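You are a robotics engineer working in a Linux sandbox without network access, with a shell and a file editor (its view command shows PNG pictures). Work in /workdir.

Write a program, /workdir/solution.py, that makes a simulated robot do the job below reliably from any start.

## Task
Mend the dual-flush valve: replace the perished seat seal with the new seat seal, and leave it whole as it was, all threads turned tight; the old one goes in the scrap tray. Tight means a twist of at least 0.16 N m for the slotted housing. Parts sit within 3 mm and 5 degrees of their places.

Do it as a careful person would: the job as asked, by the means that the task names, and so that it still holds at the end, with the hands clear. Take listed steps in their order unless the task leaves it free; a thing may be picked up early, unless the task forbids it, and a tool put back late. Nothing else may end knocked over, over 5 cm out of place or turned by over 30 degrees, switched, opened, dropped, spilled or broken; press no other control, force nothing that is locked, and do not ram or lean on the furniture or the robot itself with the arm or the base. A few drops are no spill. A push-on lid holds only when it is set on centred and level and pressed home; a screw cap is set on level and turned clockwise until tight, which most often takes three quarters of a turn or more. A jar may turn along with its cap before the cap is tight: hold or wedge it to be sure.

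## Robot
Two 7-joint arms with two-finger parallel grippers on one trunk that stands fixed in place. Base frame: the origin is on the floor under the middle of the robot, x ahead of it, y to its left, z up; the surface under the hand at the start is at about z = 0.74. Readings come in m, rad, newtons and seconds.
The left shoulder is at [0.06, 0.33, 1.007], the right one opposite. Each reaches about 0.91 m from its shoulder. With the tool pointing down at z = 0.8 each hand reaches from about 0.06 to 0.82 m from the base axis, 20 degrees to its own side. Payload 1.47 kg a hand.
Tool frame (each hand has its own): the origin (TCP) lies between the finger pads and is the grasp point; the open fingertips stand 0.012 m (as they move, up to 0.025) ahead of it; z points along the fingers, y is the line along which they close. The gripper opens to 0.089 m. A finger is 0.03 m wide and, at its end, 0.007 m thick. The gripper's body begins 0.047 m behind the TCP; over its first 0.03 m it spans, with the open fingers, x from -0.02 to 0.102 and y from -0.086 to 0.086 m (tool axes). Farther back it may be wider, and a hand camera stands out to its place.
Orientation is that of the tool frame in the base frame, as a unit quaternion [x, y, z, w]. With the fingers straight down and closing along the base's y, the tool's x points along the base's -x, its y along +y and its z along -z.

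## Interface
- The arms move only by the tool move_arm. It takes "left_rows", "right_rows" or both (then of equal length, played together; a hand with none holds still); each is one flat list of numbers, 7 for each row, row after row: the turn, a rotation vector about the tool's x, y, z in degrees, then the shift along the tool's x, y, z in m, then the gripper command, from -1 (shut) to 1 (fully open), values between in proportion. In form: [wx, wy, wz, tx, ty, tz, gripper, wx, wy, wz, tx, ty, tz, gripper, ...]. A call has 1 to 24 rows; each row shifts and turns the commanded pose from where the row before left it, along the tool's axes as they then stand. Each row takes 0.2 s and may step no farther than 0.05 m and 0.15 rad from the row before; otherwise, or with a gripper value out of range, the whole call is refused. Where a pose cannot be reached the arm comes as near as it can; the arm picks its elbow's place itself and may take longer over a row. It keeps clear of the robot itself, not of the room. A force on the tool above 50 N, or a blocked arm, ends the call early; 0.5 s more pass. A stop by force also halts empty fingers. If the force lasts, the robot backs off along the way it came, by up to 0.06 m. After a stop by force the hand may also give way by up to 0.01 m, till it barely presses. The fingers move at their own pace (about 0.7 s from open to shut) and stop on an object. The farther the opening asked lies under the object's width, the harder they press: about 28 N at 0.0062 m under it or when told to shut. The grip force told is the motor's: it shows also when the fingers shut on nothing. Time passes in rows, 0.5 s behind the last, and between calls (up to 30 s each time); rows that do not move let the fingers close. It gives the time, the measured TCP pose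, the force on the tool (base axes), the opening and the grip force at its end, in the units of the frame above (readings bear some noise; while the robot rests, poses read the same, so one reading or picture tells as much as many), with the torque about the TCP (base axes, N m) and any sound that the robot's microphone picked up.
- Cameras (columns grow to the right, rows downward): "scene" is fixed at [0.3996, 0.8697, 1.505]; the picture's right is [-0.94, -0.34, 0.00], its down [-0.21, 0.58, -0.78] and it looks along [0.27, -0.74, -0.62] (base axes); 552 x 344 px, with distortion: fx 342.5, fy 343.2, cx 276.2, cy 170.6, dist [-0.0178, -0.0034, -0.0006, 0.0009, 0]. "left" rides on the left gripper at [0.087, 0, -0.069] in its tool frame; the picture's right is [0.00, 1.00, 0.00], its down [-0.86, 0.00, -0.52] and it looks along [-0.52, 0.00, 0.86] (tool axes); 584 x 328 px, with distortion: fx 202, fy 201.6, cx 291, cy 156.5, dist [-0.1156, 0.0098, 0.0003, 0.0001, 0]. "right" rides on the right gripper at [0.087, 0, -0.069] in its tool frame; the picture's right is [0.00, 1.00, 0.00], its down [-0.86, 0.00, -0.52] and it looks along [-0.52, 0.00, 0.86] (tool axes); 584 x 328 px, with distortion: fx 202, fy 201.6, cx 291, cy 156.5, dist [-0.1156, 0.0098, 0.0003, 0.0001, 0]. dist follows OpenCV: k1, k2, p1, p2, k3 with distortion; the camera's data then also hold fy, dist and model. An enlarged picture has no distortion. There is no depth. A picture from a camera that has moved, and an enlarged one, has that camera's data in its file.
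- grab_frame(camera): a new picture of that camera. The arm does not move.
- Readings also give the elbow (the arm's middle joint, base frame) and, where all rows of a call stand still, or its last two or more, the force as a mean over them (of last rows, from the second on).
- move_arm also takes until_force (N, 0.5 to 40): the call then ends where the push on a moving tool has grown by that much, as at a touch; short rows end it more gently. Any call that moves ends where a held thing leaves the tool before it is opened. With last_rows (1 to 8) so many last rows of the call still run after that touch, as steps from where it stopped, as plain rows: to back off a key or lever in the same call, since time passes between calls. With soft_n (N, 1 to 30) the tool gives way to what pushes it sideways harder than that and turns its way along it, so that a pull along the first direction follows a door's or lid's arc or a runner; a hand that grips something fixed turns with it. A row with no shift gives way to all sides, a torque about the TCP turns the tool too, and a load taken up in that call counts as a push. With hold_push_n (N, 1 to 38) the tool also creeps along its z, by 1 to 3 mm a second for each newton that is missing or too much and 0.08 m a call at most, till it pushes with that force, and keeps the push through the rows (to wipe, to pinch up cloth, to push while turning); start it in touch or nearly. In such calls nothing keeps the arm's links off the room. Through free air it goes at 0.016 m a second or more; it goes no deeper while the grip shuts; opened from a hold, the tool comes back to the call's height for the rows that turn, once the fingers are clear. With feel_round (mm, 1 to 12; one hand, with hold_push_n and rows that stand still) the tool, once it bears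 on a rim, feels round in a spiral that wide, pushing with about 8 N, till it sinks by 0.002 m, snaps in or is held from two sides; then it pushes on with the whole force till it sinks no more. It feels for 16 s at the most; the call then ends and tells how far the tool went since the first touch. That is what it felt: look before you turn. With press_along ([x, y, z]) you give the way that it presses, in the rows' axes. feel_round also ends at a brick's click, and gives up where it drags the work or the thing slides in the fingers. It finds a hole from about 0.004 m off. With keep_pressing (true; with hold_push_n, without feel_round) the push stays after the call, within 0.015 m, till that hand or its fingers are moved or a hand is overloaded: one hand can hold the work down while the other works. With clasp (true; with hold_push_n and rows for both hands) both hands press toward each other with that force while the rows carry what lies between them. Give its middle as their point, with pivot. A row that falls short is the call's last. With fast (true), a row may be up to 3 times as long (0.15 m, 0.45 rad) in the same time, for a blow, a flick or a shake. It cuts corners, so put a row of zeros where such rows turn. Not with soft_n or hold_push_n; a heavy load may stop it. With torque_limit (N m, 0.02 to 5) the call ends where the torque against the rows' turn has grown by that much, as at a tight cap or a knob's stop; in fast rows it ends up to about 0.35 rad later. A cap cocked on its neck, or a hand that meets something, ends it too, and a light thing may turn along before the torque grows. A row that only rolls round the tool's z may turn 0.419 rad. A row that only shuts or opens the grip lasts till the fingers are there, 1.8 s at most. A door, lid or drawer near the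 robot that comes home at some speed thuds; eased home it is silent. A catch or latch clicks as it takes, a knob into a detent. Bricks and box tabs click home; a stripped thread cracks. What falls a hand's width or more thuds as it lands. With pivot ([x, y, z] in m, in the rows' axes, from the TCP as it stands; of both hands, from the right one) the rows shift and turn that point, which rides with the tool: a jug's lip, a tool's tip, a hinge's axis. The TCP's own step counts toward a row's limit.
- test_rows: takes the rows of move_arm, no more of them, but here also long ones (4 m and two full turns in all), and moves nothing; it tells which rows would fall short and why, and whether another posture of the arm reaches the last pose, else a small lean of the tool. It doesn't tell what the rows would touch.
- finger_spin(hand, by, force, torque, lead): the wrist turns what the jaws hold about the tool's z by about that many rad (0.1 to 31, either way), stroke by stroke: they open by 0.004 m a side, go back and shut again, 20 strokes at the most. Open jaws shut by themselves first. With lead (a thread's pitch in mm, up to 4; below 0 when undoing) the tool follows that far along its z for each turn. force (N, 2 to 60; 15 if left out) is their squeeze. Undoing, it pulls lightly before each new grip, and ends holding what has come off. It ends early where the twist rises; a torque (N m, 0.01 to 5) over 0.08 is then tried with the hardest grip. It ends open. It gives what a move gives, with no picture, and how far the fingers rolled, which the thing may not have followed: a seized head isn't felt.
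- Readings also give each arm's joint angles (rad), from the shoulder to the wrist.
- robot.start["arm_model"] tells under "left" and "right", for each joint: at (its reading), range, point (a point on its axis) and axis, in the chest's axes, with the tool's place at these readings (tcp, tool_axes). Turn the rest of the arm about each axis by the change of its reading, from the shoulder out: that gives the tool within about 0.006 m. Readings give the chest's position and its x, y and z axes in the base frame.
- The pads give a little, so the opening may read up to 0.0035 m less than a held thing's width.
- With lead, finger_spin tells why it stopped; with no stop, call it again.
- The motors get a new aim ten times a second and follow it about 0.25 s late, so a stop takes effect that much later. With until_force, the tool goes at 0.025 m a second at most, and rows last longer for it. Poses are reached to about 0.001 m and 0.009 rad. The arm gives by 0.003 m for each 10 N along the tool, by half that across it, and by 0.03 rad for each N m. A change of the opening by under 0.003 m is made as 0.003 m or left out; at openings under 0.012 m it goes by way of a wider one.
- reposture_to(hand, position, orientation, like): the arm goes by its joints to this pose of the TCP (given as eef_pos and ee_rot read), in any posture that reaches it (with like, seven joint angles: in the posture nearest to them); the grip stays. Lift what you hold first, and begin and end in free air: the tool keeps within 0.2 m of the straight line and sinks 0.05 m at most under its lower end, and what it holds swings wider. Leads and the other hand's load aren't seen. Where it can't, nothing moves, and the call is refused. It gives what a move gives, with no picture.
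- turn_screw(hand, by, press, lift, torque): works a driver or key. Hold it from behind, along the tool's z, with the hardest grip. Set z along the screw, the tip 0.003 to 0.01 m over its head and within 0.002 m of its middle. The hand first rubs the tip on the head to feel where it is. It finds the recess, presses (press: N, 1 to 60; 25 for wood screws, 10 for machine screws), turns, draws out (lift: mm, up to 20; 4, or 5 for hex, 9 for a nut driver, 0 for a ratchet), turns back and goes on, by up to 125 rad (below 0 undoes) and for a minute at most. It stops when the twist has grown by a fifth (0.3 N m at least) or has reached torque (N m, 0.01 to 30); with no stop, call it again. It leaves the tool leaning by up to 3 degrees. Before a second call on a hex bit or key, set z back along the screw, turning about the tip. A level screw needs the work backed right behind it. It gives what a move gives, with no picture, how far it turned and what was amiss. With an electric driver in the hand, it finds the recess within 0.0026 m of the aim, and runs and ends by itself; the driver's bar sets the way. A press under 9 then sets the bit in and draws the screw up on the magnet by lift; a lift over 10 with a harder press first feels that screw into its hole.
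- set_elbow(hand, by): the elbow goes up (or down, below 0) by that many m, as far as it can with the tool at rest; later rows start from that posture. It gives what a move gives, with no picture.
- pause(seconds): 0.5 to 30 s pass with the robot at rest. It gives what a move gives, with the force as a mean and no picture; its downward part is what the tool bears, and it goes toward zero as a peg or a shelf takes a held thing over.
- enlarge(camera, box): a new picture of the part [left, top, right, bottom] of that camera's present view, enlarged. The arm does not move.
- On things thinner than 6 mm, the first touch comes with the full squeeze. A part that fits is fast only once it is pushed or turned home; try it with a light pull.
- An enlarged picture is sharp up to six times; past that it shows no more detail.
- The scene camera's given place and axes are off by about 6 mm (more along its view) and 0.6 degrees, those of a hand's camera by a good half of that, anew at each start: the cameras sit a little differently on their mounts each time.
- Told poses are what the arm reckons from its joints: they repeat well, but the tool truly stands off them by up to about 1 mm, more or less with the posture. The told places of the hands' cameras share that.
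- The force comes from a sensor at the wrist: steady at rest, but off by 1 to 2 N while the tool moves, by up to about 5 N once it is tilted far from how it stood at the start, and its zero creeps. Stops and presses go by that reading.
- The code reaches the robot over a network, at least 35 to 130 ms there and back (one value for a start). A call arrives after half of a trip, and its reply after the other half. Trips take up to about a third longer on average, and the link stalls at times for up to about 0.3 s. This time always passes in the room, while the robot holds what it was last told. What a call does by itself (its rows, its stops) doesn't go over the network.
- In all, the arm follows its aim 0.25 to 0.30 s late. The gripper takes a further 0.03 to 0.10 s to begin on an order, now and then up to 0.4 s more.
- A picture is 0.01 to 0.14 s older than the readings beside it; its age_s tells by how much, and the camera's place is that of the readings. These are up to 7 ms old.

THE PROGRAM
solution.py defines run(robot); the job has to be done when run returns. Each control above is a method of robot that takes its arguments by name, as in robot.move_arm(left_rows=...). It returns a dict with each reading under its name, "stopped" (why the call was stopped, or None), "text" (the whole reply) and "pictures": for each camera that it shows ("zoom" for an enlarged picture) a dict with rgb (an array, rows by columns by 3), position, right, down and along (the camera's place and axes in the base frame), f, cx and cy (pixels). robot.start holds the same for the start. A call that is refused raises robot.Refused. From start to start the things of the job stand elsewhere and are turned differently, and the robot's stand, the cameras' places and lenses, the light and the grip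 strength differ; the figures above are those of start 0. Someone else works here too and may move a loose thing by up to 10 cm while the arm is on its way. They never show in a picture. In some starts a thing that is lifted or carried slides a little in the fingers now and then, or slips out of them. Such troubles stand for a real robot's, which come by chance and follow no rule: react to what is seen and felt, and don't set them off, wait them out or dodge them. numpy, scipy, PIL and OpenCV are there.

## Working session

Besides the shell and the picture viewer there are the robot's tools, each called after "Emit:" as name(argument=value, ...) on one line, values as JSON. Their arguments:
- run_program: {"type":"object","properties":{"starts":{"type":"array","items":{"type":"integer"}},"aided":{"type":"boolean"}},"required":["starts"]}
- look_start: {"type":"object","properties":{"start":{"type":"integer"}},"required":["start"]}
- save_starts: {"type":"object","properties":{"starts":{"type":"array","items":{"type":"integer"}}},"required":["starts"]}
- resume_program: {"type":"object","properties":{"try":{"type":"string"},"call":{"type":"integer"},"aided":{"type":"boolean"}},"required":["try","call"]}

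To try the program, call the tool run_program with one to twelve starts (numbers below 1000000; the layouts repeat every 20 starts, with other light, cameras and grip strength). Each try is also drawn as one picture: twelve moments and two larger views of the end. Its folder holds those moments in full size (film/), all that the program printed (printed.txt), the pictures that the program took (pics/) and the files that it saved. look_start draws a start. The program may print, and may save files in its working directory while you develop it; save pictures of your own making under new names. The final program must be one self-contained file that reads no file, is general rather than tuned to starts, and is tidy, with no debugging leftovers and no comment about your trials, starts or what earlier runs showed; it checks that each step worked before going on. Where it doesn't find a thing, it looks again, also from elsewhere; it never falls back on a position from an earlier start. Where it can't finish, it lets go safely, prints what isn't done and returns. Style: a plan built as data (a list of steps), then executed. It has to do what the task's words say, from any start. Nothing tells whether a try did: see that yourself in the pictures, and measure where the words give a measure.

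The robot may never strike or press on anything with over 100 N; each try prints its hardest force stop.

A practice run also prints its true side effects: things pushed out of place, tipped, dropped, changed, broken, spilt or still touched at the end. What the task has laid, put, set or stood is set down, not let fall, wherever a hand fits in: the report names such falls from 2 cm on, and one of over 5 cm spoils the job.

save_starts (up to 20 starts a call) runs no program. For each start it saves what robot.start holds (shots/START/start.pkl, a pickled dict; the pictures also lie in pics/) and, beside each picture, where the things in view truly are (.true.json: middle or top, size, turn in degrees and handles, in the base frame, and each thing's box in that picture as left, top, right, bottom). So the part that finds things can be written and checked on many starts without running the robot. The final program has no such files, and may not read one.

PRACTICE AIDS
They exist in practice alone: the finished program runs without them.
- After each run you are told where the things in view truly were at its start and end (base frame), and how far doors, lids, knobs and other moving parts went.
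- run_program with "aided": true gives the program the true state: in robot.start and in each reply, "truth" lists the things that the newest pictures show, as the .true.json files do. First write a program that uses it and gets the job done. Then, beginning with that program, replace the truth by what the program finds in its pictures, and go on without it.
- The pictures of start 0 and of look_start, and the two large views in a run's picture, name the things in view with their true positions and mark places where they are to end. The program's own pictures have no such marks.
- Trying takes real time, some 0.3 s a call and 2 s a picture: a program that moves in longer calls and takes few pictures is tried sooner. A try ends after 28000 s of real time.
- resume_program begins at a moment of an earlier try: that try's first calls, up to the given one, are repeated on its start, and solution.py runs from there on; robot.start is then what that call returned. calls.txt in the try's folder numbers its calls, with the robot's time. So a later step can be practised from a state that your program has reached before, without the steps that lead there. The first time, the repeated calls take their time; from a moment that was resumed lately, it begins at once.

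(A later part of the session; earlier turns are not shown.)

```bash
cd /workdir; sed -n 1,460p dev/p2.py
```

```text
# ---------------------------------------------------------------- pinching

FULL_GAP = 0.0888
PAD = 0.015             # half a finger's width
WRIST = 0.247           # how far it lies behind the TCP
LEAN = 42               # degrees: the gripper's body clears the tube, and its camera the table
LEAN_RANGE = (-68, 45)  # between these the hand can bring its fingertips down on the table
LEANS = (LEAN, -48, 32, 22, -30, 0)
SWING = 16              # degrees by which a hand heads outward, away from its wrist's stop
SWINGS = np.array([SWING, 8, 26, 36, 46, 58, 72, *range(90, 346, 15)])


def fingertips(gap):
    """How far the fingertips stand ahead of the TCP at this opening."""
    return float(np.interp(gap, [0.022, 0.036, 0.046, 0.058, 0.07, FULL_GAP],
                           [0.025, 0.0246, 0.0236, 0.0217, 0.019, 0.0123]))


def lowest_corner(axes, gap):
    """The height of the fingers' lowest corner over the TCP."""
    return axes[2, 2] * fingertips(gap) - abs(axes[2, 0]) * PAD


def hand_balls(gap):
    """Balls (x, y, z, radius) in the tool's axes that cover the fingers, the gripper's body and its camera."""
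    tip, y = fingertips(gap), gap / 2
    half = np.array([[-0.01, y + 0.004, tip - 0.005, 0.006], [0.01, y + 0.004, tip - 0.005, 0.006],
                     [-0.009, y + 0.007, tip - 0.025, 0.008], [0.009, y + 0.007, tip - 0.025, 0.008],
                     [0.0, y + 0.012, -0.03, 0.016], [0.0, 0.055, -0.07, 0.026],
                     [0.087, 0.015, -0.076, 0.016], [0.087, 0.04, -0.076, 0.016],
                     [0.045, 0.015, -0.09, 0.02], [0.0, 0.015, -0.1, 0.036], [-0.037, 0.0, -0.095, 0.02],
                     [0.0, 0.0, -0.17, 0.048]])
    return np.concatenate([half, half * [1, -1, 1, 1]])


def pinch_place(part, fix, axes, floor=0.0):
    """Where the TCP is when it pinches a part, the fingertips staying over the floor.

    A standing part is taken with the fingers' lowest corner. Any other is taken with the middle of the
    fingertips, short enough of its far end for the hand to stand it on that end."""
    height, tip, corner = part.shape.height, fingertips(part.width), lowest_corner(axes, part.width)
    if fix.tilt < (35 if part.rubber else 20):
        edge = np.clip(-axes[2, 0] / math.sin(math.radians(LEAN)), -1, 1) * PAD
        position = at_height(fix.base - axes @ [edge, 0, tip], fix.base[2] + part.pinch - corner)
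    else:
        aslant, crosswise, along = fix.axis @ axes
        depth = min(part.pinch + 0.006 * abs(along) + PAD * abs(aslant), height + 0.002)
        level = height / 2 if abs(crosswise) > 0.7 else height - depth if along > 0.3 else depth
        position = fix.base + level * fix.axis - (tip - 0.006) * axes[:, 2]
    return at_height(position, max(position[2], floor + 0.001 - corner))


def standoff(part, fix, axes):
    """From where the hand pinches a part to where its camera sees the part whole."""
    sole = part.shape.sole(fix.axis)
    if sole > 0.035 and abs(axes[2, 0]) > 0.1:
        return 0.01 * UP - 0.055 * unit(axes[:, 2] * [1, 1, 0])
    return (0.035 + sole / 2) * UP


def landing(part, axis):
    """The lean with which to set down a part whose axis points this way in the tool, and the part's tilt then.

    It is stood upright where the hand can lean that far, and else laid on its side."""
    if abs(axis[1]) > 0.7:
        return 20.0, 90.0
    upright = math.degrees(math.atan2(-axis[0], -axis[2]))
    lean = np.clip(upright, *LEAN_RANGE)
    if abs(upright - lean) <= part.rights:
        return lean, abs(upright - lean)
    sideways = upright - math.copysign(90, upright)
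    lean = np.clip(sideways, *LEAN_RANGE)
    return lean, 90 + abs(sideways - lean)


@dataclass(frozen=True)
class Block:
    """Something to keep clear of: an upright square with this half side, grown all round by the radius."""
    place: Fix
    radius: float
    top: float
    half: float = 0.0
    hollow: bool = False

    def beside(self, points):
        """How far the points lie from it, heights left aside."""
        over = np.abs((points - self.place.base) @ self.place.axes[:, :2]) - self.half
        distance = np.linalg.norm(np.maximum(over, 0), axis=-1) + np.minimum(over.max(-1), 0)
        return (np.abs(distance) if self.hollow else distance) - self.radius


def clearance(balls, blocks):
    """The least distance between any of the balls (x, y, z, radius) and any of the blocks."""
    gaps = [np.maximum(block.beside(balls[..., :3]), balls[..., 2] - block.top) - balls[..., 3] for block in blocks]
    return np.min(gaps, axis=(0, -1))


# ---------------------------------------------------------------- the arms

SWIFT, FAST, BRISK, SLOW = 0.0499, 0.04, 0.005, 0.0025      # m a row
REACH = 0.82            # from the shoulder, for the hand leaning forward
EASY_POSTURE = [1.2, -0.5, -0.45, 1.7, -0.25, 1.9, -2.4]
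IN_REACH, OTHER_POSTURE = "every row is in reach", "another posture"


class Mishap(Exception):
    """Something went wrong that another try may put right."""


class Arm:
    """One arm with its gripper and camera. Moves are reckoned from where it last reported to be."""

    def __init__(self, robot, side):
        self.robot, self.side, self.reading = robot, side, robot.start
        self.outward = 1 if side == "left" else -1
        chest_axes = np.array(robot.start["chest axes"])
        self.shoulder = robot.start["chest position"] + robot.start["arm_model"][side]["point"][0] @ chest_axes
        self.opening = FULL_GAP
        self.frame = robot.start["pictures"][side]
        told = View(self.frame)
        self.mount = self.axes.T @ (told.eye - self.position), self.axes.T @ told.axes
        self.balance = told.balance

    def read(self, name):
        return np.array(self.reading[f"{self.side}_{name}"])

    @property
    def position(self):
        return self.read("eef_pos")

    @property
    def axes(self):
        return Rotation.from_quat(self.read("ee_rot")).as_matrix()

    @property
    def ahead(self):
        return level_axes(self.axes)[:, 0]

    @property
    def gap(self):
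        return float(self.read("finger_gap"))

    @property
    def pressing(self):
        return self.read("gripper_force") > 0.45

    @property
    def twisted(self):
        """Whether the upper arm, the wrist or the hand is turned over from the easy posture."""
        _, _, upper_roll, _, wrist_roll, wrist_bend, hand_roll = self.read("joint angles")
        return max(upper_roll, wrist_roll, hand_roll) > 1 or wrist_roll < -1 and wrist_bend < 0.1

    def straightened(self):
        """The pose with the hand in line with the forearm, in which the wrist can turn over on the spot."""
        wrist = self.position - WRIST * self.axes[:, 2]
        forearm = unit(wrist - self.read("elbow"))
        bend = math.acos(np.clip(self.axes[:, 2] @ forearm, -1, 1)) * unit(np.cross(self.axes[:, 2], forearm))
        return wrist + WRIST * forearm, spin(bend) @ self.axes

    def towards(self, points):
        return unit((points - self.shoulder) * [1, 1, 0])

    def facing(self, points, lean, swing=SWING):
        x, y, _ = self.towards(points).T
        return tool_axes(np.degrees(np.arctan2(y, x)) + self.outward * swing, lean)

    def strain(self, *points):
        """How hard the worst of these places is to work at, as a distance from the shoulder."""
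        distances = apart(points, self.shoulder)
        return max(*distances, *(1.17 - distances))

    def effort(self, positions, axes):
        """A cost for poses: off the easy heading, at a stretch, or so flat ahead that the wrist nears the table."""
        out, side, fingers = self.towards(positions), axes[..., 1], axes[..., 2]
        swing = self.outward * np.degrees(np.arctan2(-np.sum(side * out, -1), np.cross(out, side)[..., 2]))
        stretch = np.linalg.norm(positions - WRIST * fingers - self.shoulder, axis=-1)
        flatness = np.abs(np.sum(fingers * out, -1)) * ramp(fingers[..., 2], -0.6, -0.3)
        heading = 0.0001 * np.abs(swing - SWING) + 0.005 * (swing < 5)
        return np.where(stretch < 0.71, heading + 0.3 * np.maximum(stretch - 0.63, 0) + 0.06 * flatness, np.inf)

    def balls(self, gap, positions, axes, load=()):
        """Balls (x, y, z, radius) that cover the hand, the points of its load, wrist and forearm in these poses."""
        hand = np.vstack([hand_balls(gap), *([*point, 0.0] for point in load)])
        positions = positions[..., None, :]
        wrist = positions - WRIST * axes[..., None, :, 2]
        forearm = wrist + 0.12 * unit(self.shoulder + 0.3 * UP - wrist)
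        middles = np.concatenate([positions + hand[:, :3] @ np.swapaxes(axes, -1, -2), wrist, forearm], -2)
        return np.insert(middles, 3, np.append(hand[:, 3], [0.075, 0.06]), -1)

    def rows(self, stops, pace, turn_pace=0.13):
        rows, position, axes = [], self.position, self.axes
        for goal, goal_axes in stops:
            turn = Rotation.from_matrix(axes.T @ goal_axes).as_rotvec()
            count = max(1, math.ceil(max(np.linalg.norm(goal - position) / pace, np.linalg.norm(turn) / turn_pace)))
            for _ in range(count):
                rows.append([*np.degrees(turn / count), *((goal - position) @ axes / count)])
                axes = axes @ spin(turn / count)
            position = goal
        return rows

    def packed(self, rows):
        grip = min(1.0, 2 * self.opening / FULL_GAP - 1)
        return {f"{self.side}_rows": [float(number) for row in rows for number in (*row, grip)]}

    def verdict(self, *stops):
        return self.robot.test_rows(**self.packed(self.rows(stops, 1.0, 1.5)))["text"]

    def reaches(self, *stops):
        return IN_REACH in self.verdict(*stops)

    def play(self, rows, **limit):
        """Run the rows; True if a limit ended them, or a report of a loss while the fingers still press on rubber."""
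        for first in range(0, len(rows), 24):
            self.reading = self.robot.move_arm(**self.packed(rows[first:first + 24]), **limit)
            why = self.reading["stopped"]
            if why and limit and ("as was asked" in why or "torque" in why):
                return True
            if why and "left the tool" in why and self.opening and self.pressing:
                return True
            if why or "out of reach" in self.reading["text"]:
                raise Mishap(why or "a pose was out of reach")
        return False

    def move(self, *stops, pace=FAST):
        if self.play(self.rows(stops, pace)):
            self.play(self.rows(stops[-1:], pace))

    def shift(self, step, pace=FAST):
        self.move((self.position + step, self.axes), pace=pace)

    def feel(self, step, force, pace=BRISK):
        """Shift until done or until something pushes back with this force; True if something did."""
        return self.play(self.rows([(self.position + step, self.axes)], pace), until_force=force)

    def creep(self, goal, force=6, pace=BRISK):
        """Go to a place close to things, along a way that should be free."""
        for _ in range(2):
            if not self.feel(goal - self.position, force, pace):
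                return
        raise Mishap("something is in the hand's way")

    def roll(self, degrees, pace=20, lead=0.0, **limit):
        """Turn about the tool's z, advancing by lead for each turn; True if the limit ended it."""
        count = max(1, math.ceil(abs(degrees) / pace))
        return self.play([[0, 0, degrees / count, 0, 0, lead * degrees / count / 360]] * count, **limit)

    def wait(self, seconds):
        self.reading = self.robot.pause(seconds=seconds)

    def set_opening(self, opening):
        self.opening = opening
        for _ in range(3):
            self.reading = self.robot.move_arm(**self.packed([[0.0] * 6]))
            if "left the tool" not in (self.reading["stopped"] or ""):
                break

    def reposture(self, position, axes):
        """Go to a pose by the joints, in the easiest posture; False if there is no way there."""
        try:
            self.reading = self.robot.reposture_to(hand=self.side, position=position.tolist(), like=EASY_POSTURE,
                                                   orientation=Rotation.from_matrix(axes).as_quat().tolist())
        except self.robot.Refused:
            return False
        return True

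    def view(self, picture):
        eye, axes = self.mount
        return View(picture, self.position + self.axes @ eye, self.axes @ axes, self.balance)

    def look(self, at=None, radius=None):
        """A whole picture, or an enlarged one of a ball of this radius round a point."""
        if at is not None:
            whole = self.view(self.frame)
            half = whole.size / whole.size[1] * whole.focal[0] * radius / max((at - whole.eye) @ whole.axes[:, 2], 0.05)
            if half[1] < 0.45 * whole.size[1]:
                half = np.maximum(half, whole.size / 12)
                middle = np.clip(whole.project(at), half, whole.size - half)
                box = [int(round(edge)) for edge in (*(middle - half), *(middle + half))]
                return self.view(self.robot.enlarge(camera=self.side, box=box)["pictures"]["zoom"])
        return self.view(self.robot.grab_frame(camera=self.side)["pictures"][self.side])

    def calibrate(self):
        """Learn how the camera truly sits from where it sees its own open fingers; True if it did."""
        self.set_opening(FULL_GAP)
        eye, axes = self.mount
        picture = self.look(self.position + self.axes @ [0, 0, -0.003], 0.04).picture
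        view, fingers = View(picture, eye, axes, self.balance), OpenFingers()
        shifts = lattice((-0.0105, 0.0105, 0.0015), (-0.0105, 0.0105, 0.0015), (-0.015, 0.015, 0.0025)) @ axes.T
        guess = match(view, fingers, None, shifts, slack=0.001)
        found = fit(view, fingers, guess, [0.005] * 3, [0.35] * 3, Fix(np.zeros(3)))
        if found.quality > 0.7:
            self.mount = found.axes.T @ (eye - found.base), found.axes.T @ axes
        return found.quality > 0.7


# ---------------------------------------------------------------- the job

class Job:
    """What is known about the bench, and the actions that the plan is made of."""

    def __init__(self, robot):
        self.robot = robot
        self.arms = [Arm(robot, side) for side in ("left", "right")]
        self.arm = self.main = self.arms[0]
        self.calibrated = set()
        self.table = TABLE
        self.tube = self.plate = self.tray = self.board = None
        self.first_views = [View(robot.start["pictures"][camera]) for camera in ("left", "right", "scene")]
        self.on_tube = {part: part.seat for part in (CAP, COLLAR, HOUSING, RING, FLOAT, DISC, OLD_SEAL)}
        self.lying = {}         # parts off the valve: where each was last seen
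        self.held = self.hold = self.held_width = None  # the part in the hand, its pose in the tool, its width there
        self.spent = []         # the tool's axes in approaches that came to nothing
        self.balked = None      # the arm that last failed to get at a place
        self.misses = []        # places where a close look didn't show the part sought
        self.picks = 0          # tries at picking it up
        self.crowded = []       # places where something unknown kept a part from being set down
        self.wound = 0.0        # degrees by which the wrist is rolled over the housing
        self.screwed = THREAD_TURN      # degrees by which the housing is screwed on

    # -------- getting about

    def safe_height(self):
        """The TCP's height at which the hand and what it holds pass over everything."""
        return self.table + TUBE_HEIGHT + 0.066 + (max(self.held.pinch, 0.0) if self.held else 0.0)

    def rise(self):
        if self.arm.position[2] < self.safe_height() - 0.005:
            self.arm.move((at_height(self.arm.position, self.safe_height()), self.arm.axes), pace=SWIFT)

    def above(self, positions):
        return at_height(positions, np.maximum(positions[..., 2], self.safe_height()))

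    def carrying_height(self, first, first_axes, last, last_axes):
        """The TCP's lowest height at which the hand and its part pass over everything between two poses."""
        shares = np.linspace(0, 1, 40)[:, None]
        positions = at_height(first + shares * (last - first), self.table)
        axes = first_axes @ spin(shares * Rotation.from_matrix(first_axes.T @ last_axes).as_rotvec())
        balls = self.arm.balls(self.arm.gap, positions, axes, self.held.shape.hoops(self.hold))
        tops = np.max([block.top * (block.beside(balls[..., :3]) < balls[..., 3] + 0.025)
                       for block in self.blocks(self.held)], 0)
        return self.table + np.max(np.maximum(tops + 0.02, self.table + 0.05) + balls[..., 3] - balls[..., 2])

    def low_way(self, position, axes):
        """Stops on a way to above a pose that is high only at the tube, so that a part that slips doesn't fall far."""
        def way_off(place, axes):
            base = place + axes @ self.hold.base
            if apart(base, self.tube) > 0.02:
                return [], place
            top, back = place + max(self.tube[2] + 0.028 - base[2], 0.0) * UP, -level_axes(axes)[:, 0]
            return [(top, axes), (top + 0.065 * back, axes)], at_height(top + 0.125 * back, self.table)

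        (outward, first), (inward, last) = way_off(self.arm.position, self.arm.axes), way_off(position, axes)
        height = max(self.carrying_height(first, self.arm.axes, last, axes), first[2])
        return [*outward, (at_height(first, height), self.arm.axes), (at_height(last, height), axes), *inward[::-1]]

    def arrive(self, position, axes):
        """Go over everything to above a pose, in a posture that can go down to it; False if there is none."""
        arm, stops = self.arm, [(self.above(position), axes), (position, axes)]
        low = max(position[2], arm.position[2]) < self.safe_height() - 0.005
        if self.held and low and apart(position, arm.position) > 0.02:
            way = self.low_way(position, axes)
            if arm.reaches(*way, (position, axes)):
                arm.move(*way)
                return True
        self.rise()
        verdict = arm.verdict(*stops)
        if OTHER_POSTURE in verdict or IN_REACH in verdict and arm.twisted and not self.held:
            self.untwist(position, axes)
            verdict = arm.verdict(*stops)
        if IN_REACH in verdict:
            arm.move(stops[0])
        return IN_REACH in verdict

    def travel(self, position, axes):
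        if not self.arrive(position, axes):
            raise Mishap("the place is out of reach")

    def untwist(self, position, axes):
        """Go by the joints to well above a place, or short of it if it is far, in the arm's easiest posture."""
        arm = self.arm

        def aloft(position, axes):
            wrist = position - WRIST * axes[:, 2]
            back = max(apart(wrist, arm.shoulder) - 0.48, 0) * arm.towards(wrist)
            return at_height(position - back, max(position[2], self.safe_height() + 0.06)), axes

        def by_way_of(*pose):
            if arm.reaches(aloft(*pose)):
                arm.move(aloft(*pose))
            return arm.reposture(*aloft(position, axes))

        self.rise()
        if not (by_way_of(arm.position, arm.axes) or by_way_of(*arm.straightened())):
            self.rest(arm)
            arm.reposture(*aloft(position, axes))
        if self.held and not self.holding():
            raise Mishap(f"the {self.held.name} has left the fingers")

    def descend(self, position):
        """Go above a place and straight down to it, gently from the height of the tallest loose part on."""
        arm, gentle = self.arm, position[2] + np.clip(self.table + 0.17 - position[2], 0.02, 0.13)
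        gentle = max(gentle, self.safe_height() - 0.13) if self.held else gentle
        if arm.position[2] > gentle:
            arm.move((at_height(position, arm.position[2]), arm.axes), (at_height(position, gentle), arm.axes))
        arm.creep(position, 8)

    def rest(self, arm):
        """Put an arm away at its own side, untwisting it if that can be done."""
        ahead, aside = (0.14, 0.29) if self.balked else (0.3, 0.1)
        position = at_height(arm.shoulder + [ahead, aside * arm.outward, 0], self.table + 0.43)
        poses = [(position, arm.facing(position, lean, 25)) for lean in (0, LEAN)]
        if arm.position[2] < position[2] - 0.08:
            arm.move((at_height(arm.position, max(arm.position[2], self.safe_height())), arm.axes))
        if (arm.twisted or not arm.reaches(poses[0])) and arm.reposture(*poses[0]):
            return
        for pose in poses:
            if arm.reaches(pose):
                arm.move(pose)
                return
        raise Mishap(f"the {arm.side} arm finds no way to its side")

    def use(self, arm):
        """Work with this arm from now on."""
        if arm is not self.arm or self.balked:      # the other arm may have been in the way
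            self.rest(self.arms[arm is self.arms[0]])
            self.arm = arm
        for step in ([0, 0, 0], [-0.04, 0.05, 0], [0.08, 0.0, 0.0]):
            if arm not in self.calibrated:
                arm.shift(np.array(step) * [1, -arm.outward, 1])
                if arm.calibrate():
                    self.calibrated.add(arm)
        if arm not in self.calibrated:
            raise Mishap("the camera can't make out its own fingers")

    def use_best_for(self, *points):
        """Take the main arm if it reaches these places well, else the better one for all, else for the first."""
        def strain(arm, count=None):
            return arm.strain(*points[:count]) + 0.2 * (arm is self.balked)

        best = self.main if strain(self.main) < 0.78 else min(self.arms, key=strain)
        self.use(best if strain(best) < REACH else min(self.arms, key=lambda arm: strain(arm, 1)))

    def hover(self, point):
        """Go to where the camera looks down on a point from the safe height; False if the arm can't."""
        arm = self.arm
        out, distance = arm.towards(point), apart(point, arm.shoulder)
        position = self.above(arm.shoulder * [1, 1, 0] + out * np.clip(distance - 0.1, 0.38, 0.62))
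        slope = math.degrees(math.atan2(position[2] + 0.04 - point[2], (point - position) @ out + 0.1))
        return self.arrive(position, arm.facing(point, np.clip(76 - slope, 0, LEAN), 10))

    def overlook(self, point, radius=None):
        self.hover(point)
        return self.arm.look(point if radius else None, radius)

    def lookouts(self, around):
        """Views down on one point after the other, until the whole bench has been seen."""
        points = lattice((0.26, 0.74, 0.24), (-0.6, 0.6, 0.3), (self.table, self.table, 1))
        points = points[np.argsort(apart(points, around))]
        for arm in sorted(self.arms, key=lambda arm: arm is not self.arm)[:1 if self.held else 2]:
```

```bash
cd /workdir; sed -n 461,880p dev/p2.py
```

```text
            for point in points[np.abs(apart(points, arm.shoulder) - 0.6) < 0.26]:
                self.use(arm)
                if self.hover(point):
                    yield arm.look()

    # -------- keeping clear

    def floor(self, points):
        """The height of what things rest on at these places."""
        if not self.plate:
            return self.table
        return self.table + np.max([PLATE * (self.plate.beside(points) < 0),
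                                    TRAY_FLOOR * (Block(self.tray, 0.0, 0.0, 0.06).beside(points) < 0),
                                    BOARD * (apart(points, self.board.base) < 0.045)], 0)

    def was_bare(self, points):
        """Whether one of the first views showed the bare table at these places."""
        spots = [(view, view.project(at_height(points, self.table))) for view in self.first_views]
        return np.any([view.shows(uv) & (sample(view.tint("table"), uv) > 0.5) for view, uv in spots], 0)

    def blocks(self, but, floor=0.0):
        """What stands higher than a floor: the valve with its stand and clamps, the tray, the board, other parts."""
        tube, stand = Fix(self.tube), self.plate.place.axes
        top = self.tube[2]
        blocks = [self.plate, Block(tube, 0.039, self.table + 0.066), Block(tube, 0.012, top),
                  *(Block(Fix(self.tube + y * stand[:, 1], stand), 0.0, self.table + 0.073, 0.008) for y in CLAMPS),
                  *(Block(tube, part.shape.radius, top + part.seat + part.shape.height) for part in self.on_tube),
                  Block(self.tray, 0.004, self.table + 0.036, 0.063, hollow=True),
                  Block(self.board, 0.083, self.table + BOARD), Block(self.board, 0.02, self.table + PEDESTAL)]
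        for part, fix in self.lying.items():
            if part is not but:
                middle, length = part.shape.middle(fix), part.shape.height * math.sin(math.radians(fix.tilt))
                radius = math.hypot(part.shape.radius, length / 2)
                blocks.append(Block(Fix(middle), radius, middle[2] + part.shape.sole(-fix.axis)))
        return [block for block in blocks if block.top > floor + 0.003]

    def room(self, part, positions, axes, floor):
        """The room that the hand has round a part in each of these poses, both open and shut on it."""
        blocks, gaps = self.blocks(part, floor), (part.opening, part.width)
        return np.min([clearance(self.arm.balls(gap, positions, axes), blocks) for gap in gaps], 0)

    def choose(self, part, positions, axes, costs, room):
        """Go above the best of these poses round a part, by room, reach and their own costs; gives its number."""
        cramp = np.where(room < -0.012, np.inf, 10 * np.maximum(0.002 - room, 0) - np.minimum(room, 0.02))
        loaded = self.above(positions) + (0.0 if self.held else max(part.pinch, 0.0)) * UP
        costs = costs + cramp + self.arm.effort(loaded, axes)
        for _ in range(16):
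            repeats = sum(np.sum(axes * spent, (1, 2)) > 2.94 for spent in self.spent)
            best = int(np.argmin(costs + 0.02 * repeats))
            if costs[best] == np.inf:
                break
            self.spent.append(axes[best])
            if self.arrive(positions[best], axes[best]):
                return best
            costs[best] = np.inf
        self.balked = self.arm
        raise Mishap(f"the hand can't get at the place of the {part.name}")

    def free_spots(self, part):
        """Bare places on the table, and their costs: least for those near the valve that are in the way of nothing."""
        arm = self.arm
        blocks = self.blocks(part) + [Block(Fix(place), 0.03, self.table + 0.04) for place in self.crowded]
        spots = at_height(self.tube, self.table) + lattice((-0.32, -0.08, 0.02), (-0.46, 0.46, 0.02), (0, 0, 1))
        spots = spots[np.abs(apart(spots, arm.shoulder) - 0.6) < 0.14]
        spots = spots[self.was_bare(spots[:, None] + lattice(*[(-0.06, 0.06, 0.02)] * 2, (0, 0, 1))).mean(-1) > 0.9]
        if not len(spots):
            raise Mishap("no bare place on the table is to be seen")

        def hand_at(part, bases, back=0.0):
            axes = arm.facing(bases, LEAN)
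            grasp = pinch_place(part, Fix(np.zeros(3)), tool_axes(0, LEAN), -1.0) - [back, 0, 0]
            return arm.balls(part.opening, bases + axes @ (grasp @ tool_axes(0, LEAN)), axes)

        seat = self.tube + OLD_SEAL.seat * UP
        visits = np.concatenate([hand_at(other, fix.base) for other, fix in self.lying.items() if other is not part]
                                + [hand_at(OLD_SEAL, self.tray.base)]
                                + [hand_at(OLD_SEAL, seat, back) for back in (0.0, 0.06)])
        beside = apart(spots[:, None], visits[:, :3]) - part.shape.radius
        rooms = np.array([clearance(hand_at(part, spots), blocks),
                          np.min(np.maximum(beside, visits[:, 2] - self.table - part.shape.height) - visits[:, 3], -1),
                          np.min([block.beside(spots) for block in blocks], 0) - part.shape.radius - 0.035])
        wanted = 0.08 if part is HOUSING else 0.04
        cramp = 4 * np.maximum(wanted - rooms, 0) + 40 * np.maximum(0.015 - rooms, 0)
        ways = spots[:, None] + np.linspace(0, 0.6, 7)[:, None] * (self.tube - spots)[:, None]
        over_tray = np.maximum(0.16 - apart(ways, self.tray.base).min(-1), 0)
        takers = self.arms if part is OLD_SEAL else [self.main]
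        stretch = sum(np.maximum(np.abs(apart(spots, taker.shoulder) - 0.6) - 0.14, 0) for taker in takers)
        return spots, apart(spots, self.tube) + cramp.sum(0) + 20 * stretch + 4 * over_tray

    # -------- finding things

    def bench_grid(self, z, around=None, radius=0.14, step=0.003):
        if around is None:
            return lattice((0.15, 0.95, 0.004), (-0.85, 0.85, 0.004), (z, z, 1))
        return at_height(around, z) + lattice((-radius, radius, step), (-radius, radius, step), (0, 0, 1))

    def footings(self, part, *region):
        """Places in a region of the bench on which a part may rest."""
        grid = self.bench_grid(self.table, *region)
        grid = at_height(grid, self.floor(grid))
        if self.tube is not None:
            grid = grid[apart(grid, self.tube) > 0.04]
        return np.concatenate([grid, at_height(grid, self.table + PEDESTAL)]) if part is NEW_SEAL else grid

    def spot_valve(self, view):
        """The tube's top, from a blue cap with a yellow collar under it; None if the view has none."""
        tops = self.bench_grid(self.table + TUBE_HEIGHT)
        collars = tops + (COLLAR.seat + 0.01) * UP + COLLAR.shape.radius * unit((view.eye - tops) * [1, 1, 0])
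        yellow = cv2.dilate(view.tint(COLLAR.colour), np.ones((5, 5)))
        tops = tops[sample(yellow, view.project(collars)) > 0.5]
        found = len(tops) and match(view, CAP.shape, CAP.colour, tops + CAP.seat * UP, slack=0.004)
        return found.base - CAP.seat * UP if found and found.quality > 0.55 else None

    def spot_plate(self, view):
        """The stand's plate, turned so that the bare table shows beyond its edges and not within them."""
        place, bare = at_height(self.tube, self.table + PLATE), view.tint("table")
        edge = lattice((1, 1, 1), (-0.9, 0.9, 0.1), (0, 0, 1))
        edges = np.concatenate(edge @ turned(np.arange(0, 360, 90)))

        def contrast(axes):
            outer, inner = (sample(bare, view.project(place + half * edges @ axes.T)) for half in (0.093, 0.075))
            return np.mean(outer - inner)

        return Block(Fix(place, max(turned(np.arange(-44, 46, 2)), key=contrast)), 0.002, place[2], 0.08)

    def spot_tray(self, view, around=None):
        """Where the scrap tray stands; None if the view doesn't show it whole."""
        found = match(view, TRAY, "red", self.bench_grid(self.table, around, 0.16, 0.006), slack=0.02)
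        points = self.bench_grid(self.table + TRAY.height / 2, found.base, 0.13, 0.002)
        red = (sample(view.tint("red"), view.project(points)) > 0.5).astype(np.uint8).reshape(131, 131)
        count, labels = cv2.connectedComponents(cv2.morphologyEx(red, cv2.MORPH_CLOSE, np.ones((3, 3))))
        if found.quality < 0.6 or count < 2:
            return None
        tray = points[labels.ravel() == 1 + np.bincount(labels.ravel())[1:].argmax(), :2]
        middle, sides, yaw = cv2.minAreaRect((tray * 1000).astype(np.float32))
        return Fix(np.append(np.divide(middle, 1000), self.table), turned(yaw)) if 105 < min(sides) < 175 else None

    def spot_part(self, view, part, around=None, ruled_out=()):
        """Where a part lies on the bench, roughly; None if the view doesn't show it."""
        footings = self.footings(part, around)
        if self.tube is not None:       # the clutter round the work has patches of every colour
            on_fittings = apart(footings[:, None], [self.tube, self.tray.base, self.board.base]).min(-1) < 0.12
            footings = footings[self.was_bare(footings) | on_fittings]
        for place in ruled_out:
            footings = footings[apart(footings, place) > 0.025]
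        for other, fix in self.lying.items():
            if other is not part:
                footings = footings[apart(footings, other.shape.middle(fix)) > other.shape.radius]
        if not len(footings):
            return None
        found = guesses(view, part, footings, part.ends, 0.003)
        if found[0].quality < 0.85:
            found += guesses(view, part, footings, part.tilted([90], 20), 0.003)
        return best_of(found, 0.5)

    def examine(self, part, rough):
        """Make out from above how a part lies, its quality telling for edges and colour both; None if it doesn't."""
        arm, middle, size = self.arm, part.shape.middle(rough), max(part.shape.radius, part.shape.height / 2)
        ahead, aside, _ = (middle - arm.position) @ level_axes(arm.axes)
        if not -0.1 < ahead < 0.3 or abs(aside) > 0.15:
            self.hover(middle)
        view, footings = arm.look(middle, 0.02 + 1.3 * size), self.footings(part, middle, 0.01 + 0.3 * size, 0.002)
        found = make_out(view, part, footings, self.lying[part])
        if not found:
            return None
        tint = guess_at(view, part, part.shape.footing(found)[None], found.axes, 0.002).quality
        likeness = found.quality * (0.4 + 0.5 * tint if part is RING else tint)     # steel has no colour of its own
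        slant = unit(view.eye - middle) @ found.axis
        if part.one_way and abs(slant) < 0.3:       # seen side on, its ends look alike
            self.hover(middle + math.copysign(0.2, slant * arm.axes[:, 1] @ found.axis) * arm.axes[:, 1])
            view = arm.look(middle, 0.02 + 1.3 * size)
            either = best_pose(view, part.bored, [found, part.flipped(found)], [], self.lying[part])
            found = either if either.quality > 0.6 else found
        return Fix(found.base, found.axes, likeness)

    def sightings(self, part, last):
        """Whatever looks like a part, first round its last place and then all over the bench."""
        ruled_out = []
        for number, view in enumerate(self.views_from([self.overlook(last, 0.14)], last)):
            for _ in range(3):
                rough = self.spot_part(view, part, None if number else last, ruled_out)
                if not rough:
                    break
                ruled_out.append(part.shape.middle(rough))
                found = self.examine(part, rough)
                if found or not part.grey:      # its colour alone is a hint, as where it leans or is half hidden
                    yield found or Fix(rough.base, rough.axes, 0.25 * rough.quality)

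    def first_seen(self, spot, views, what):
        for view in views:
            found = spot(view)
            if found is not None:
                return found
        raise Mishap(f"the {what} is nowhere to be seen")

    def views_from(self, first_views, around):
        yield from first_views
        yield from self.lookouts(around)

    def find_tray(self):
        views = self.views_from([self.overlook(self.tray.base)], self.tray.base)
        self.tray = self.first_seen(self.spot_tray, views, "scrap tray")

    def find_lying(self, part, goal):
        """Search until something is surely the part, or else take the likeliest thing on the bench for it."""
        last, best, best_trust = part.shape.footing(self.lying[part]), None, 0.4
        self.use_best_for(last, goal)
        self.arm.opening = FULL_GAP
        for found in self.sightings(part, last):
            middle = part.shape.middle(found)
            misses = sum(apart(middle, place) < 0.04 for place in self.misses)
            if part.grey and clearance(np.append(middle, 0.003)[None], self.blocks(part, self.table + BOARD)) < 0:
                continue        # it would lie within something else
            trust = found.quality + 0.3 * (apart(middle, last) < 0.12) + 0.25 * self.was_bare(middle) - 0.2 * misses
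            if trust > best_trust:
                best, best_trust = found, trust
            if trust > 0.82:
                break
        if not best:
            self.misses = []
            raise Mishap(f"the {part.name} is nowhere to be seen")
        self.lying[part] = best

    def measure(self, part, rough):
        """Where exactly a part lies that is close before the hand; None if it isn't there."""
        middle = part.shape.middle(rough)
        view = self.arm.look(middle, 0.028 + 0.6 * part.shape.height)
        ends = part.ends if part is DISC or not rough.on_end else [np.eye(3)]
        footings = self.footings(part, middle, 0.016, 0.002)
        poses = guesses(view, part, footings, [rough.axes @ end for end in ends], 0.002)
        shape = part.shape if rough.on_end else part.bored
        found = best_pose(view, shape, [] if part.leans(rough) else poses, poses, rough)
        return found if found.quality > 0.5 else make_out(view, part, footings, rough)

    def measure_on_tube(self, part):
        """Where a part sits on the tube, seen from the hand's place before it; None if it isn't there."""
        seat, frame, span = self.tube + part.seat * UP, level_axes(self.arm.axes), part.shape.height + 0.008
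        view = self.arm.look(seat + span / 2 * UP, 0.03 + span / 2)
        grid = seat + lattice((0, 0, 1), (-0.002, 0.002, 0.001), (-0.003, 0.008, 0.001)) @ frame.T
        guess = match(view, part.shape, None if part.grey else part.colour, grid, frame, 0.0015)
        centred = Fix(at_height(seat, guess.base[2]), frame)
        found = best_fit(view, part.shape, guess, [0.001, 0.0015, 0.003], [3, 3, 0], centred)
        return found if guess.quality > 0.4 and found.quality > 0.5 else None

    def gauge(self):
        """Measure how the held part has slid and tipped in the fingers; gives the picture if that could be seen."""
        arm, part, expected = self.arm, self.held, self.held_fix()
        view = arm.look(expected.base + (part.shape.height / 2 - 0.008) * UP, 0.028 + 0.45 * part.shape.height)
        shape = Squashed(part.shape, min(arm.gap / part.width, 1.0)) if part.rubber else part.shape
        play = ([0.001, 0.0004, 0.006], [4, 5, 0]) if part.rubber else ([0.0018, 0.0004, 0.006], [0.5, 5, 0])
        pivot, best = arm.position + 0.015 * arm.axes[:, 2], Fix(expected.base)
        for tip in (0, -8, 8, -16, 16):
            turn = spin(math.radians(tip) * arm.axes[:, 1])
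            prior = Fix(pivot + turn @ (expected.base - pivot), turn @ expected.axes)
            grid = prior.base + lattice((0, 0, 1), (0, 0, 1), (-0.016, 0.010, 0.0005))
            guess = match(view, shape, None if part.grey else part.colour, grid, prior.axes, 0.0012)
            found = best_fit(view, shape, guess, *play, prior)
            if guess.quality > 0.25 and found.quality > best.quality + (0.1 if tip else 0.0):
                best = found
            if best.quality > 0.7:
                break
        if not self.holding():
            raise Mishap(f"the {part.name} has left the fingers")
        if best.quality < 0.35:
            return None
        self.hold = Fix(arm.axes.T @ (best.base - arm.position), arm.axes.T @ best.axes, best.quality)
        return view

    # -------- taking and leaving parts

    def holding(self):
        if not self.arm.pressing:       # rubber that has just given way leaves the fingers slack for a moment
            self.arm.wait(0.8)
        return self.arm.pressing and (self.held.rubber or abs(self.arm.gap - self.held_width) < 0.0025)

    def held_fix(self):
        return Fix(self.arm.position + self.arm.axes @ self.hold.base, self.arm.axes @ self.hold.axes)

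    def close_on(self, part, fix):
        """Shut the fingers on a part, which centres it and lines it up between them."""
        arm, was_on_tube = self.arm, self.on_tube.pop(part, None) is not None
        axis, middle = fix.axis @ arm.axes, (part.shape.middle(fix) - arm.position) @ arm.axes * [1, 0, 1]
        kept, side = ([0, 1, 0], [1, 0, 0]) if abs(axis[1]) > 0.7 else ([1, 0, 1], [0, 1, 0])
        axis = unit(axis * kept)
        self.hold = Fix(middle - part.shape.height / 2 * axis, np.column_stack([np.cross(side, axis), side, axis]))
        arm.set_opening(part.grip)
        self.held, self.held_width = part, arm.gap
        widths = [part.width] if was_on_tube else [part.width, 2 * part.shape.radius, part.shape.height]
        yields = part.rubber and not was_on_tube
        if not (arm.pressing and (yields or any(-0.003 < arm.gap - width < 0.0012 for width in widths))):
            self.lying[part] = Fix(at_height(fix.base, self.table))
            self.misses.append(fix.base)
            self.let_go()
            raise Mishap(f"the fingers missed the {part.name}")
        self.lying.pop(part, None)
        self.spent, self.misses, self.balked, self.picks = [], [], None, 0

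    def let_go(self, opening=None):
        self.arm.set_opening(opening or self.held.opening)
        self.held = None

    def stand_before_valve(self, part, level):
        """Bring the open hand to a little before where it would pinch a part on the tube; gives that place."""
        arm = self.arm
        axes = arm.facing(self.tube, LEAN)
        position = pinch_place(part, Fix(self.tube + level * UP), axes)
        before = position - 0.06 * level_axes(axes)[:, 0]
        arm.opening = part.opening
        if apart(arm.position, before) > 0.01 or np.trace(axes.T @ arm.axes) < 2.99:
            self.travel(before, axes)
        self.descend(before)
        return position

    def pull_off(self, part):
        """Pinch a part on the tube and lift it over the tube's top."""
        arm, level = self.arm, self.on_tube[part]
        arm.creep(self.stand_before_valve(part, level))
        self.close_on(part, Fix(self.tube + level * UP))
        if arm.feel(0.014 * UP, 25 if part is CAP else 14, 0.004):
            self.let_go()
            self.on_tube[part] = level
            arm.shift(-0.06 * arm.ahead, 0.015)
            if part is HOUSING:
                self.screwed = 120
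                self.unscrew()
            raise Mishap(f"the {part.name} doesn't come off")
        if part.rubber:     # it goes soft as it leaves the tube, and would drop back if that took long
            arm.shift(0.249 * UP, SWIFT)
        else:
            arm.shift((self.tube[2] + 0.018 - self.held_fix().base[2]) * UP, 0.012)
        self.gauge()
        if self.held_fix().base[2] < self.tube[2] + 0.008:
            arm.shift(0.012 * UP, 0.012)

    def grasps(self, part, fix):
        """Ways to pinch a lying part: the cost, the tool's axes, and the part's pose with its future top up."""
        poses, found = [fix], []
        if not (part.one_way or fix.on_end):
            poses.append(part.flipped(fix))
        along = math.degrees(math.atan2(fix.axis[1], fix.axis[0])) + np.arange(0, 360, 15)
        for lean in LEANS:
            for axes in self.arm.facing(fix.base, lean, SWINGS) if fix.on_end else tool_axes(along, lean):
                askew = abs(axes[:, 1] @ fix.axis)
                if askew < 0.3 or askew > 0.99 and part.shape.height < 0.06 and not part.rubber:
                    for pose in poses:
                        cost = 0.03 * askew + 0.0008 * landing(part, axes.T @ pose.axis)[1]
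                        found.append((cost + (0.0 if lean == LEAN and pose.tilt < 16 else 0.05), axes, pose))
        return found

    def pinch_floor(self, part, fix):
        """How low the fingertips may go beside a lying part. They stay over whatever props a rubber one up."""
        if part.rubber and 2 < fix.tilt < 178:
            return max(part.shape.middle(fix)[2] - 0.006, self.table)
        footing = part.shape.footing(fix)
        return min(footing[2], max(self.floor(footing), self.table + 0.005))

    def coax(self, part):
        """If a part lies in a tight place, draw it a little way out by a corner of the shut fingers; True if so."""
        arm, fix = self.arm, self.lying[part]
        footing = part.shape.footing(fix)
        top = part.shape.middle(fix) + part.shape.sole(-fix.axis) * UP
        blocks, ways = self.blocks(part, footing[2]), 0.02 * turned(np.arange(0, 360, 15))[:, 0]
        ease = np.min([block.beside(top + np.vstack([ways, 0 * UP])) for block in blocks], 0)
        if not 0.002 < ease[-1] < min(part.shape.radius + 0.012, ease.max() - 0.003):
            return False
        way = ways[ease.argmax()]
        all_axes = np.concatenate([arm.facing(top, lean, SWINGS) for lean in (LEAN, 30)])
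        positions = top - all_axes @ [PAD, 0, fingertips(0.0)]
        room = np.min([clearance(arm.balls(0.0, positions + step, all_axes), blocks) for step in (0, way)], 0)
        arm.opening = 0.0
        try:
            self.descend(positions[self.choose(part, positions, all_axes, np.zeros(len(room)), room)] + 0.015 * UP)
        except Mishap:
            return False
        arm.feel((footing[2] - top[2] - 0.013) * UP, 2.5, SLOW)
        arm.feel(way, 10, SLOW)
        arm.creep(arm.position + 0.03 * UP)
        self.lying[part] = Fix(fix.base + way, fix.axes)
        return True

    def pick_up(self, part):
        """Pinch a part that lies on the bench and lift it; True if it is held upright in the usual way."""
        arm, footing = self.arm, part.shape.footing(self.lying[part])
        floor = self.pinch_floor(part, self.lying[part])
        costs, all_axes, poses = map(np.array, zip(*self.grasps(part, self.lying[part])))
        positions = np.array([pinch_place(part, pose, axes, floor) for pose, axes in zip(poses, all_axes)])
        room = self.room(part, positions, all_axes, footing[2])
        arm.opening = part.opening
        self.picks += 1
        best = self.choose(part, positions, all_axes, np.where(room < -0.002 * self.picks, np.inf, costs), room)
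        axes, pose = all_axes[best], poses[best]
        away = standoff(part, pose, axes)
        self.descend(positions[best] + away)
        found = self.measure(part, pose) or self.picks > 1 and best_of([pose], 0.6)     # a wall may hide it from here
        if not found:
            self.misses.append(footing)
            self.lying[part] = Fix(footing)
            raise Mishap(f"the {part.name} isn't where it seemed to be")
        if abs(found.axis @ pose.axis) < 0.7:
            self.lying[part] = found
            raise Mishap(f"the {part.name} doesn't lie as it seemed to")
        position = pinch_place(part, found, axes, self.pinch_floor(part, found))
        arm.creep(position + min(away[2], arm.position[2] - position[2]) * UP)
        arm.creep(position + 0.005 * UP, 4)
        if arm.feel(position - arm.position, 3, SLOW):
            arm.shift(0.001 * UP)
        self.close_on(part, found)
        arm.shift((0.049 if part.rubber else 0.03) * UP, SWIFT if part.rubber else 0.006)
        if part.rubber and arm.gap > 0.7 * part.grip + 0.3 * part.width:    # alone, it would squash farther
            arm.feel(position - arm.position, 4)
            self.lying[part] = found
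            self.let_go()
            raise Mishap(f"the fingers have caught more than the {part.name}")
        usual = found.tilt < 16 and np.allclose(axes[2], tool_axes(0, LEAN)[2])
        if usual:
            self.gauge()
        return usual

    def take(self, part, goal):
        """End with a part held in the usual way by an arm that reaches the goal, righting it or handing it on first."""
```

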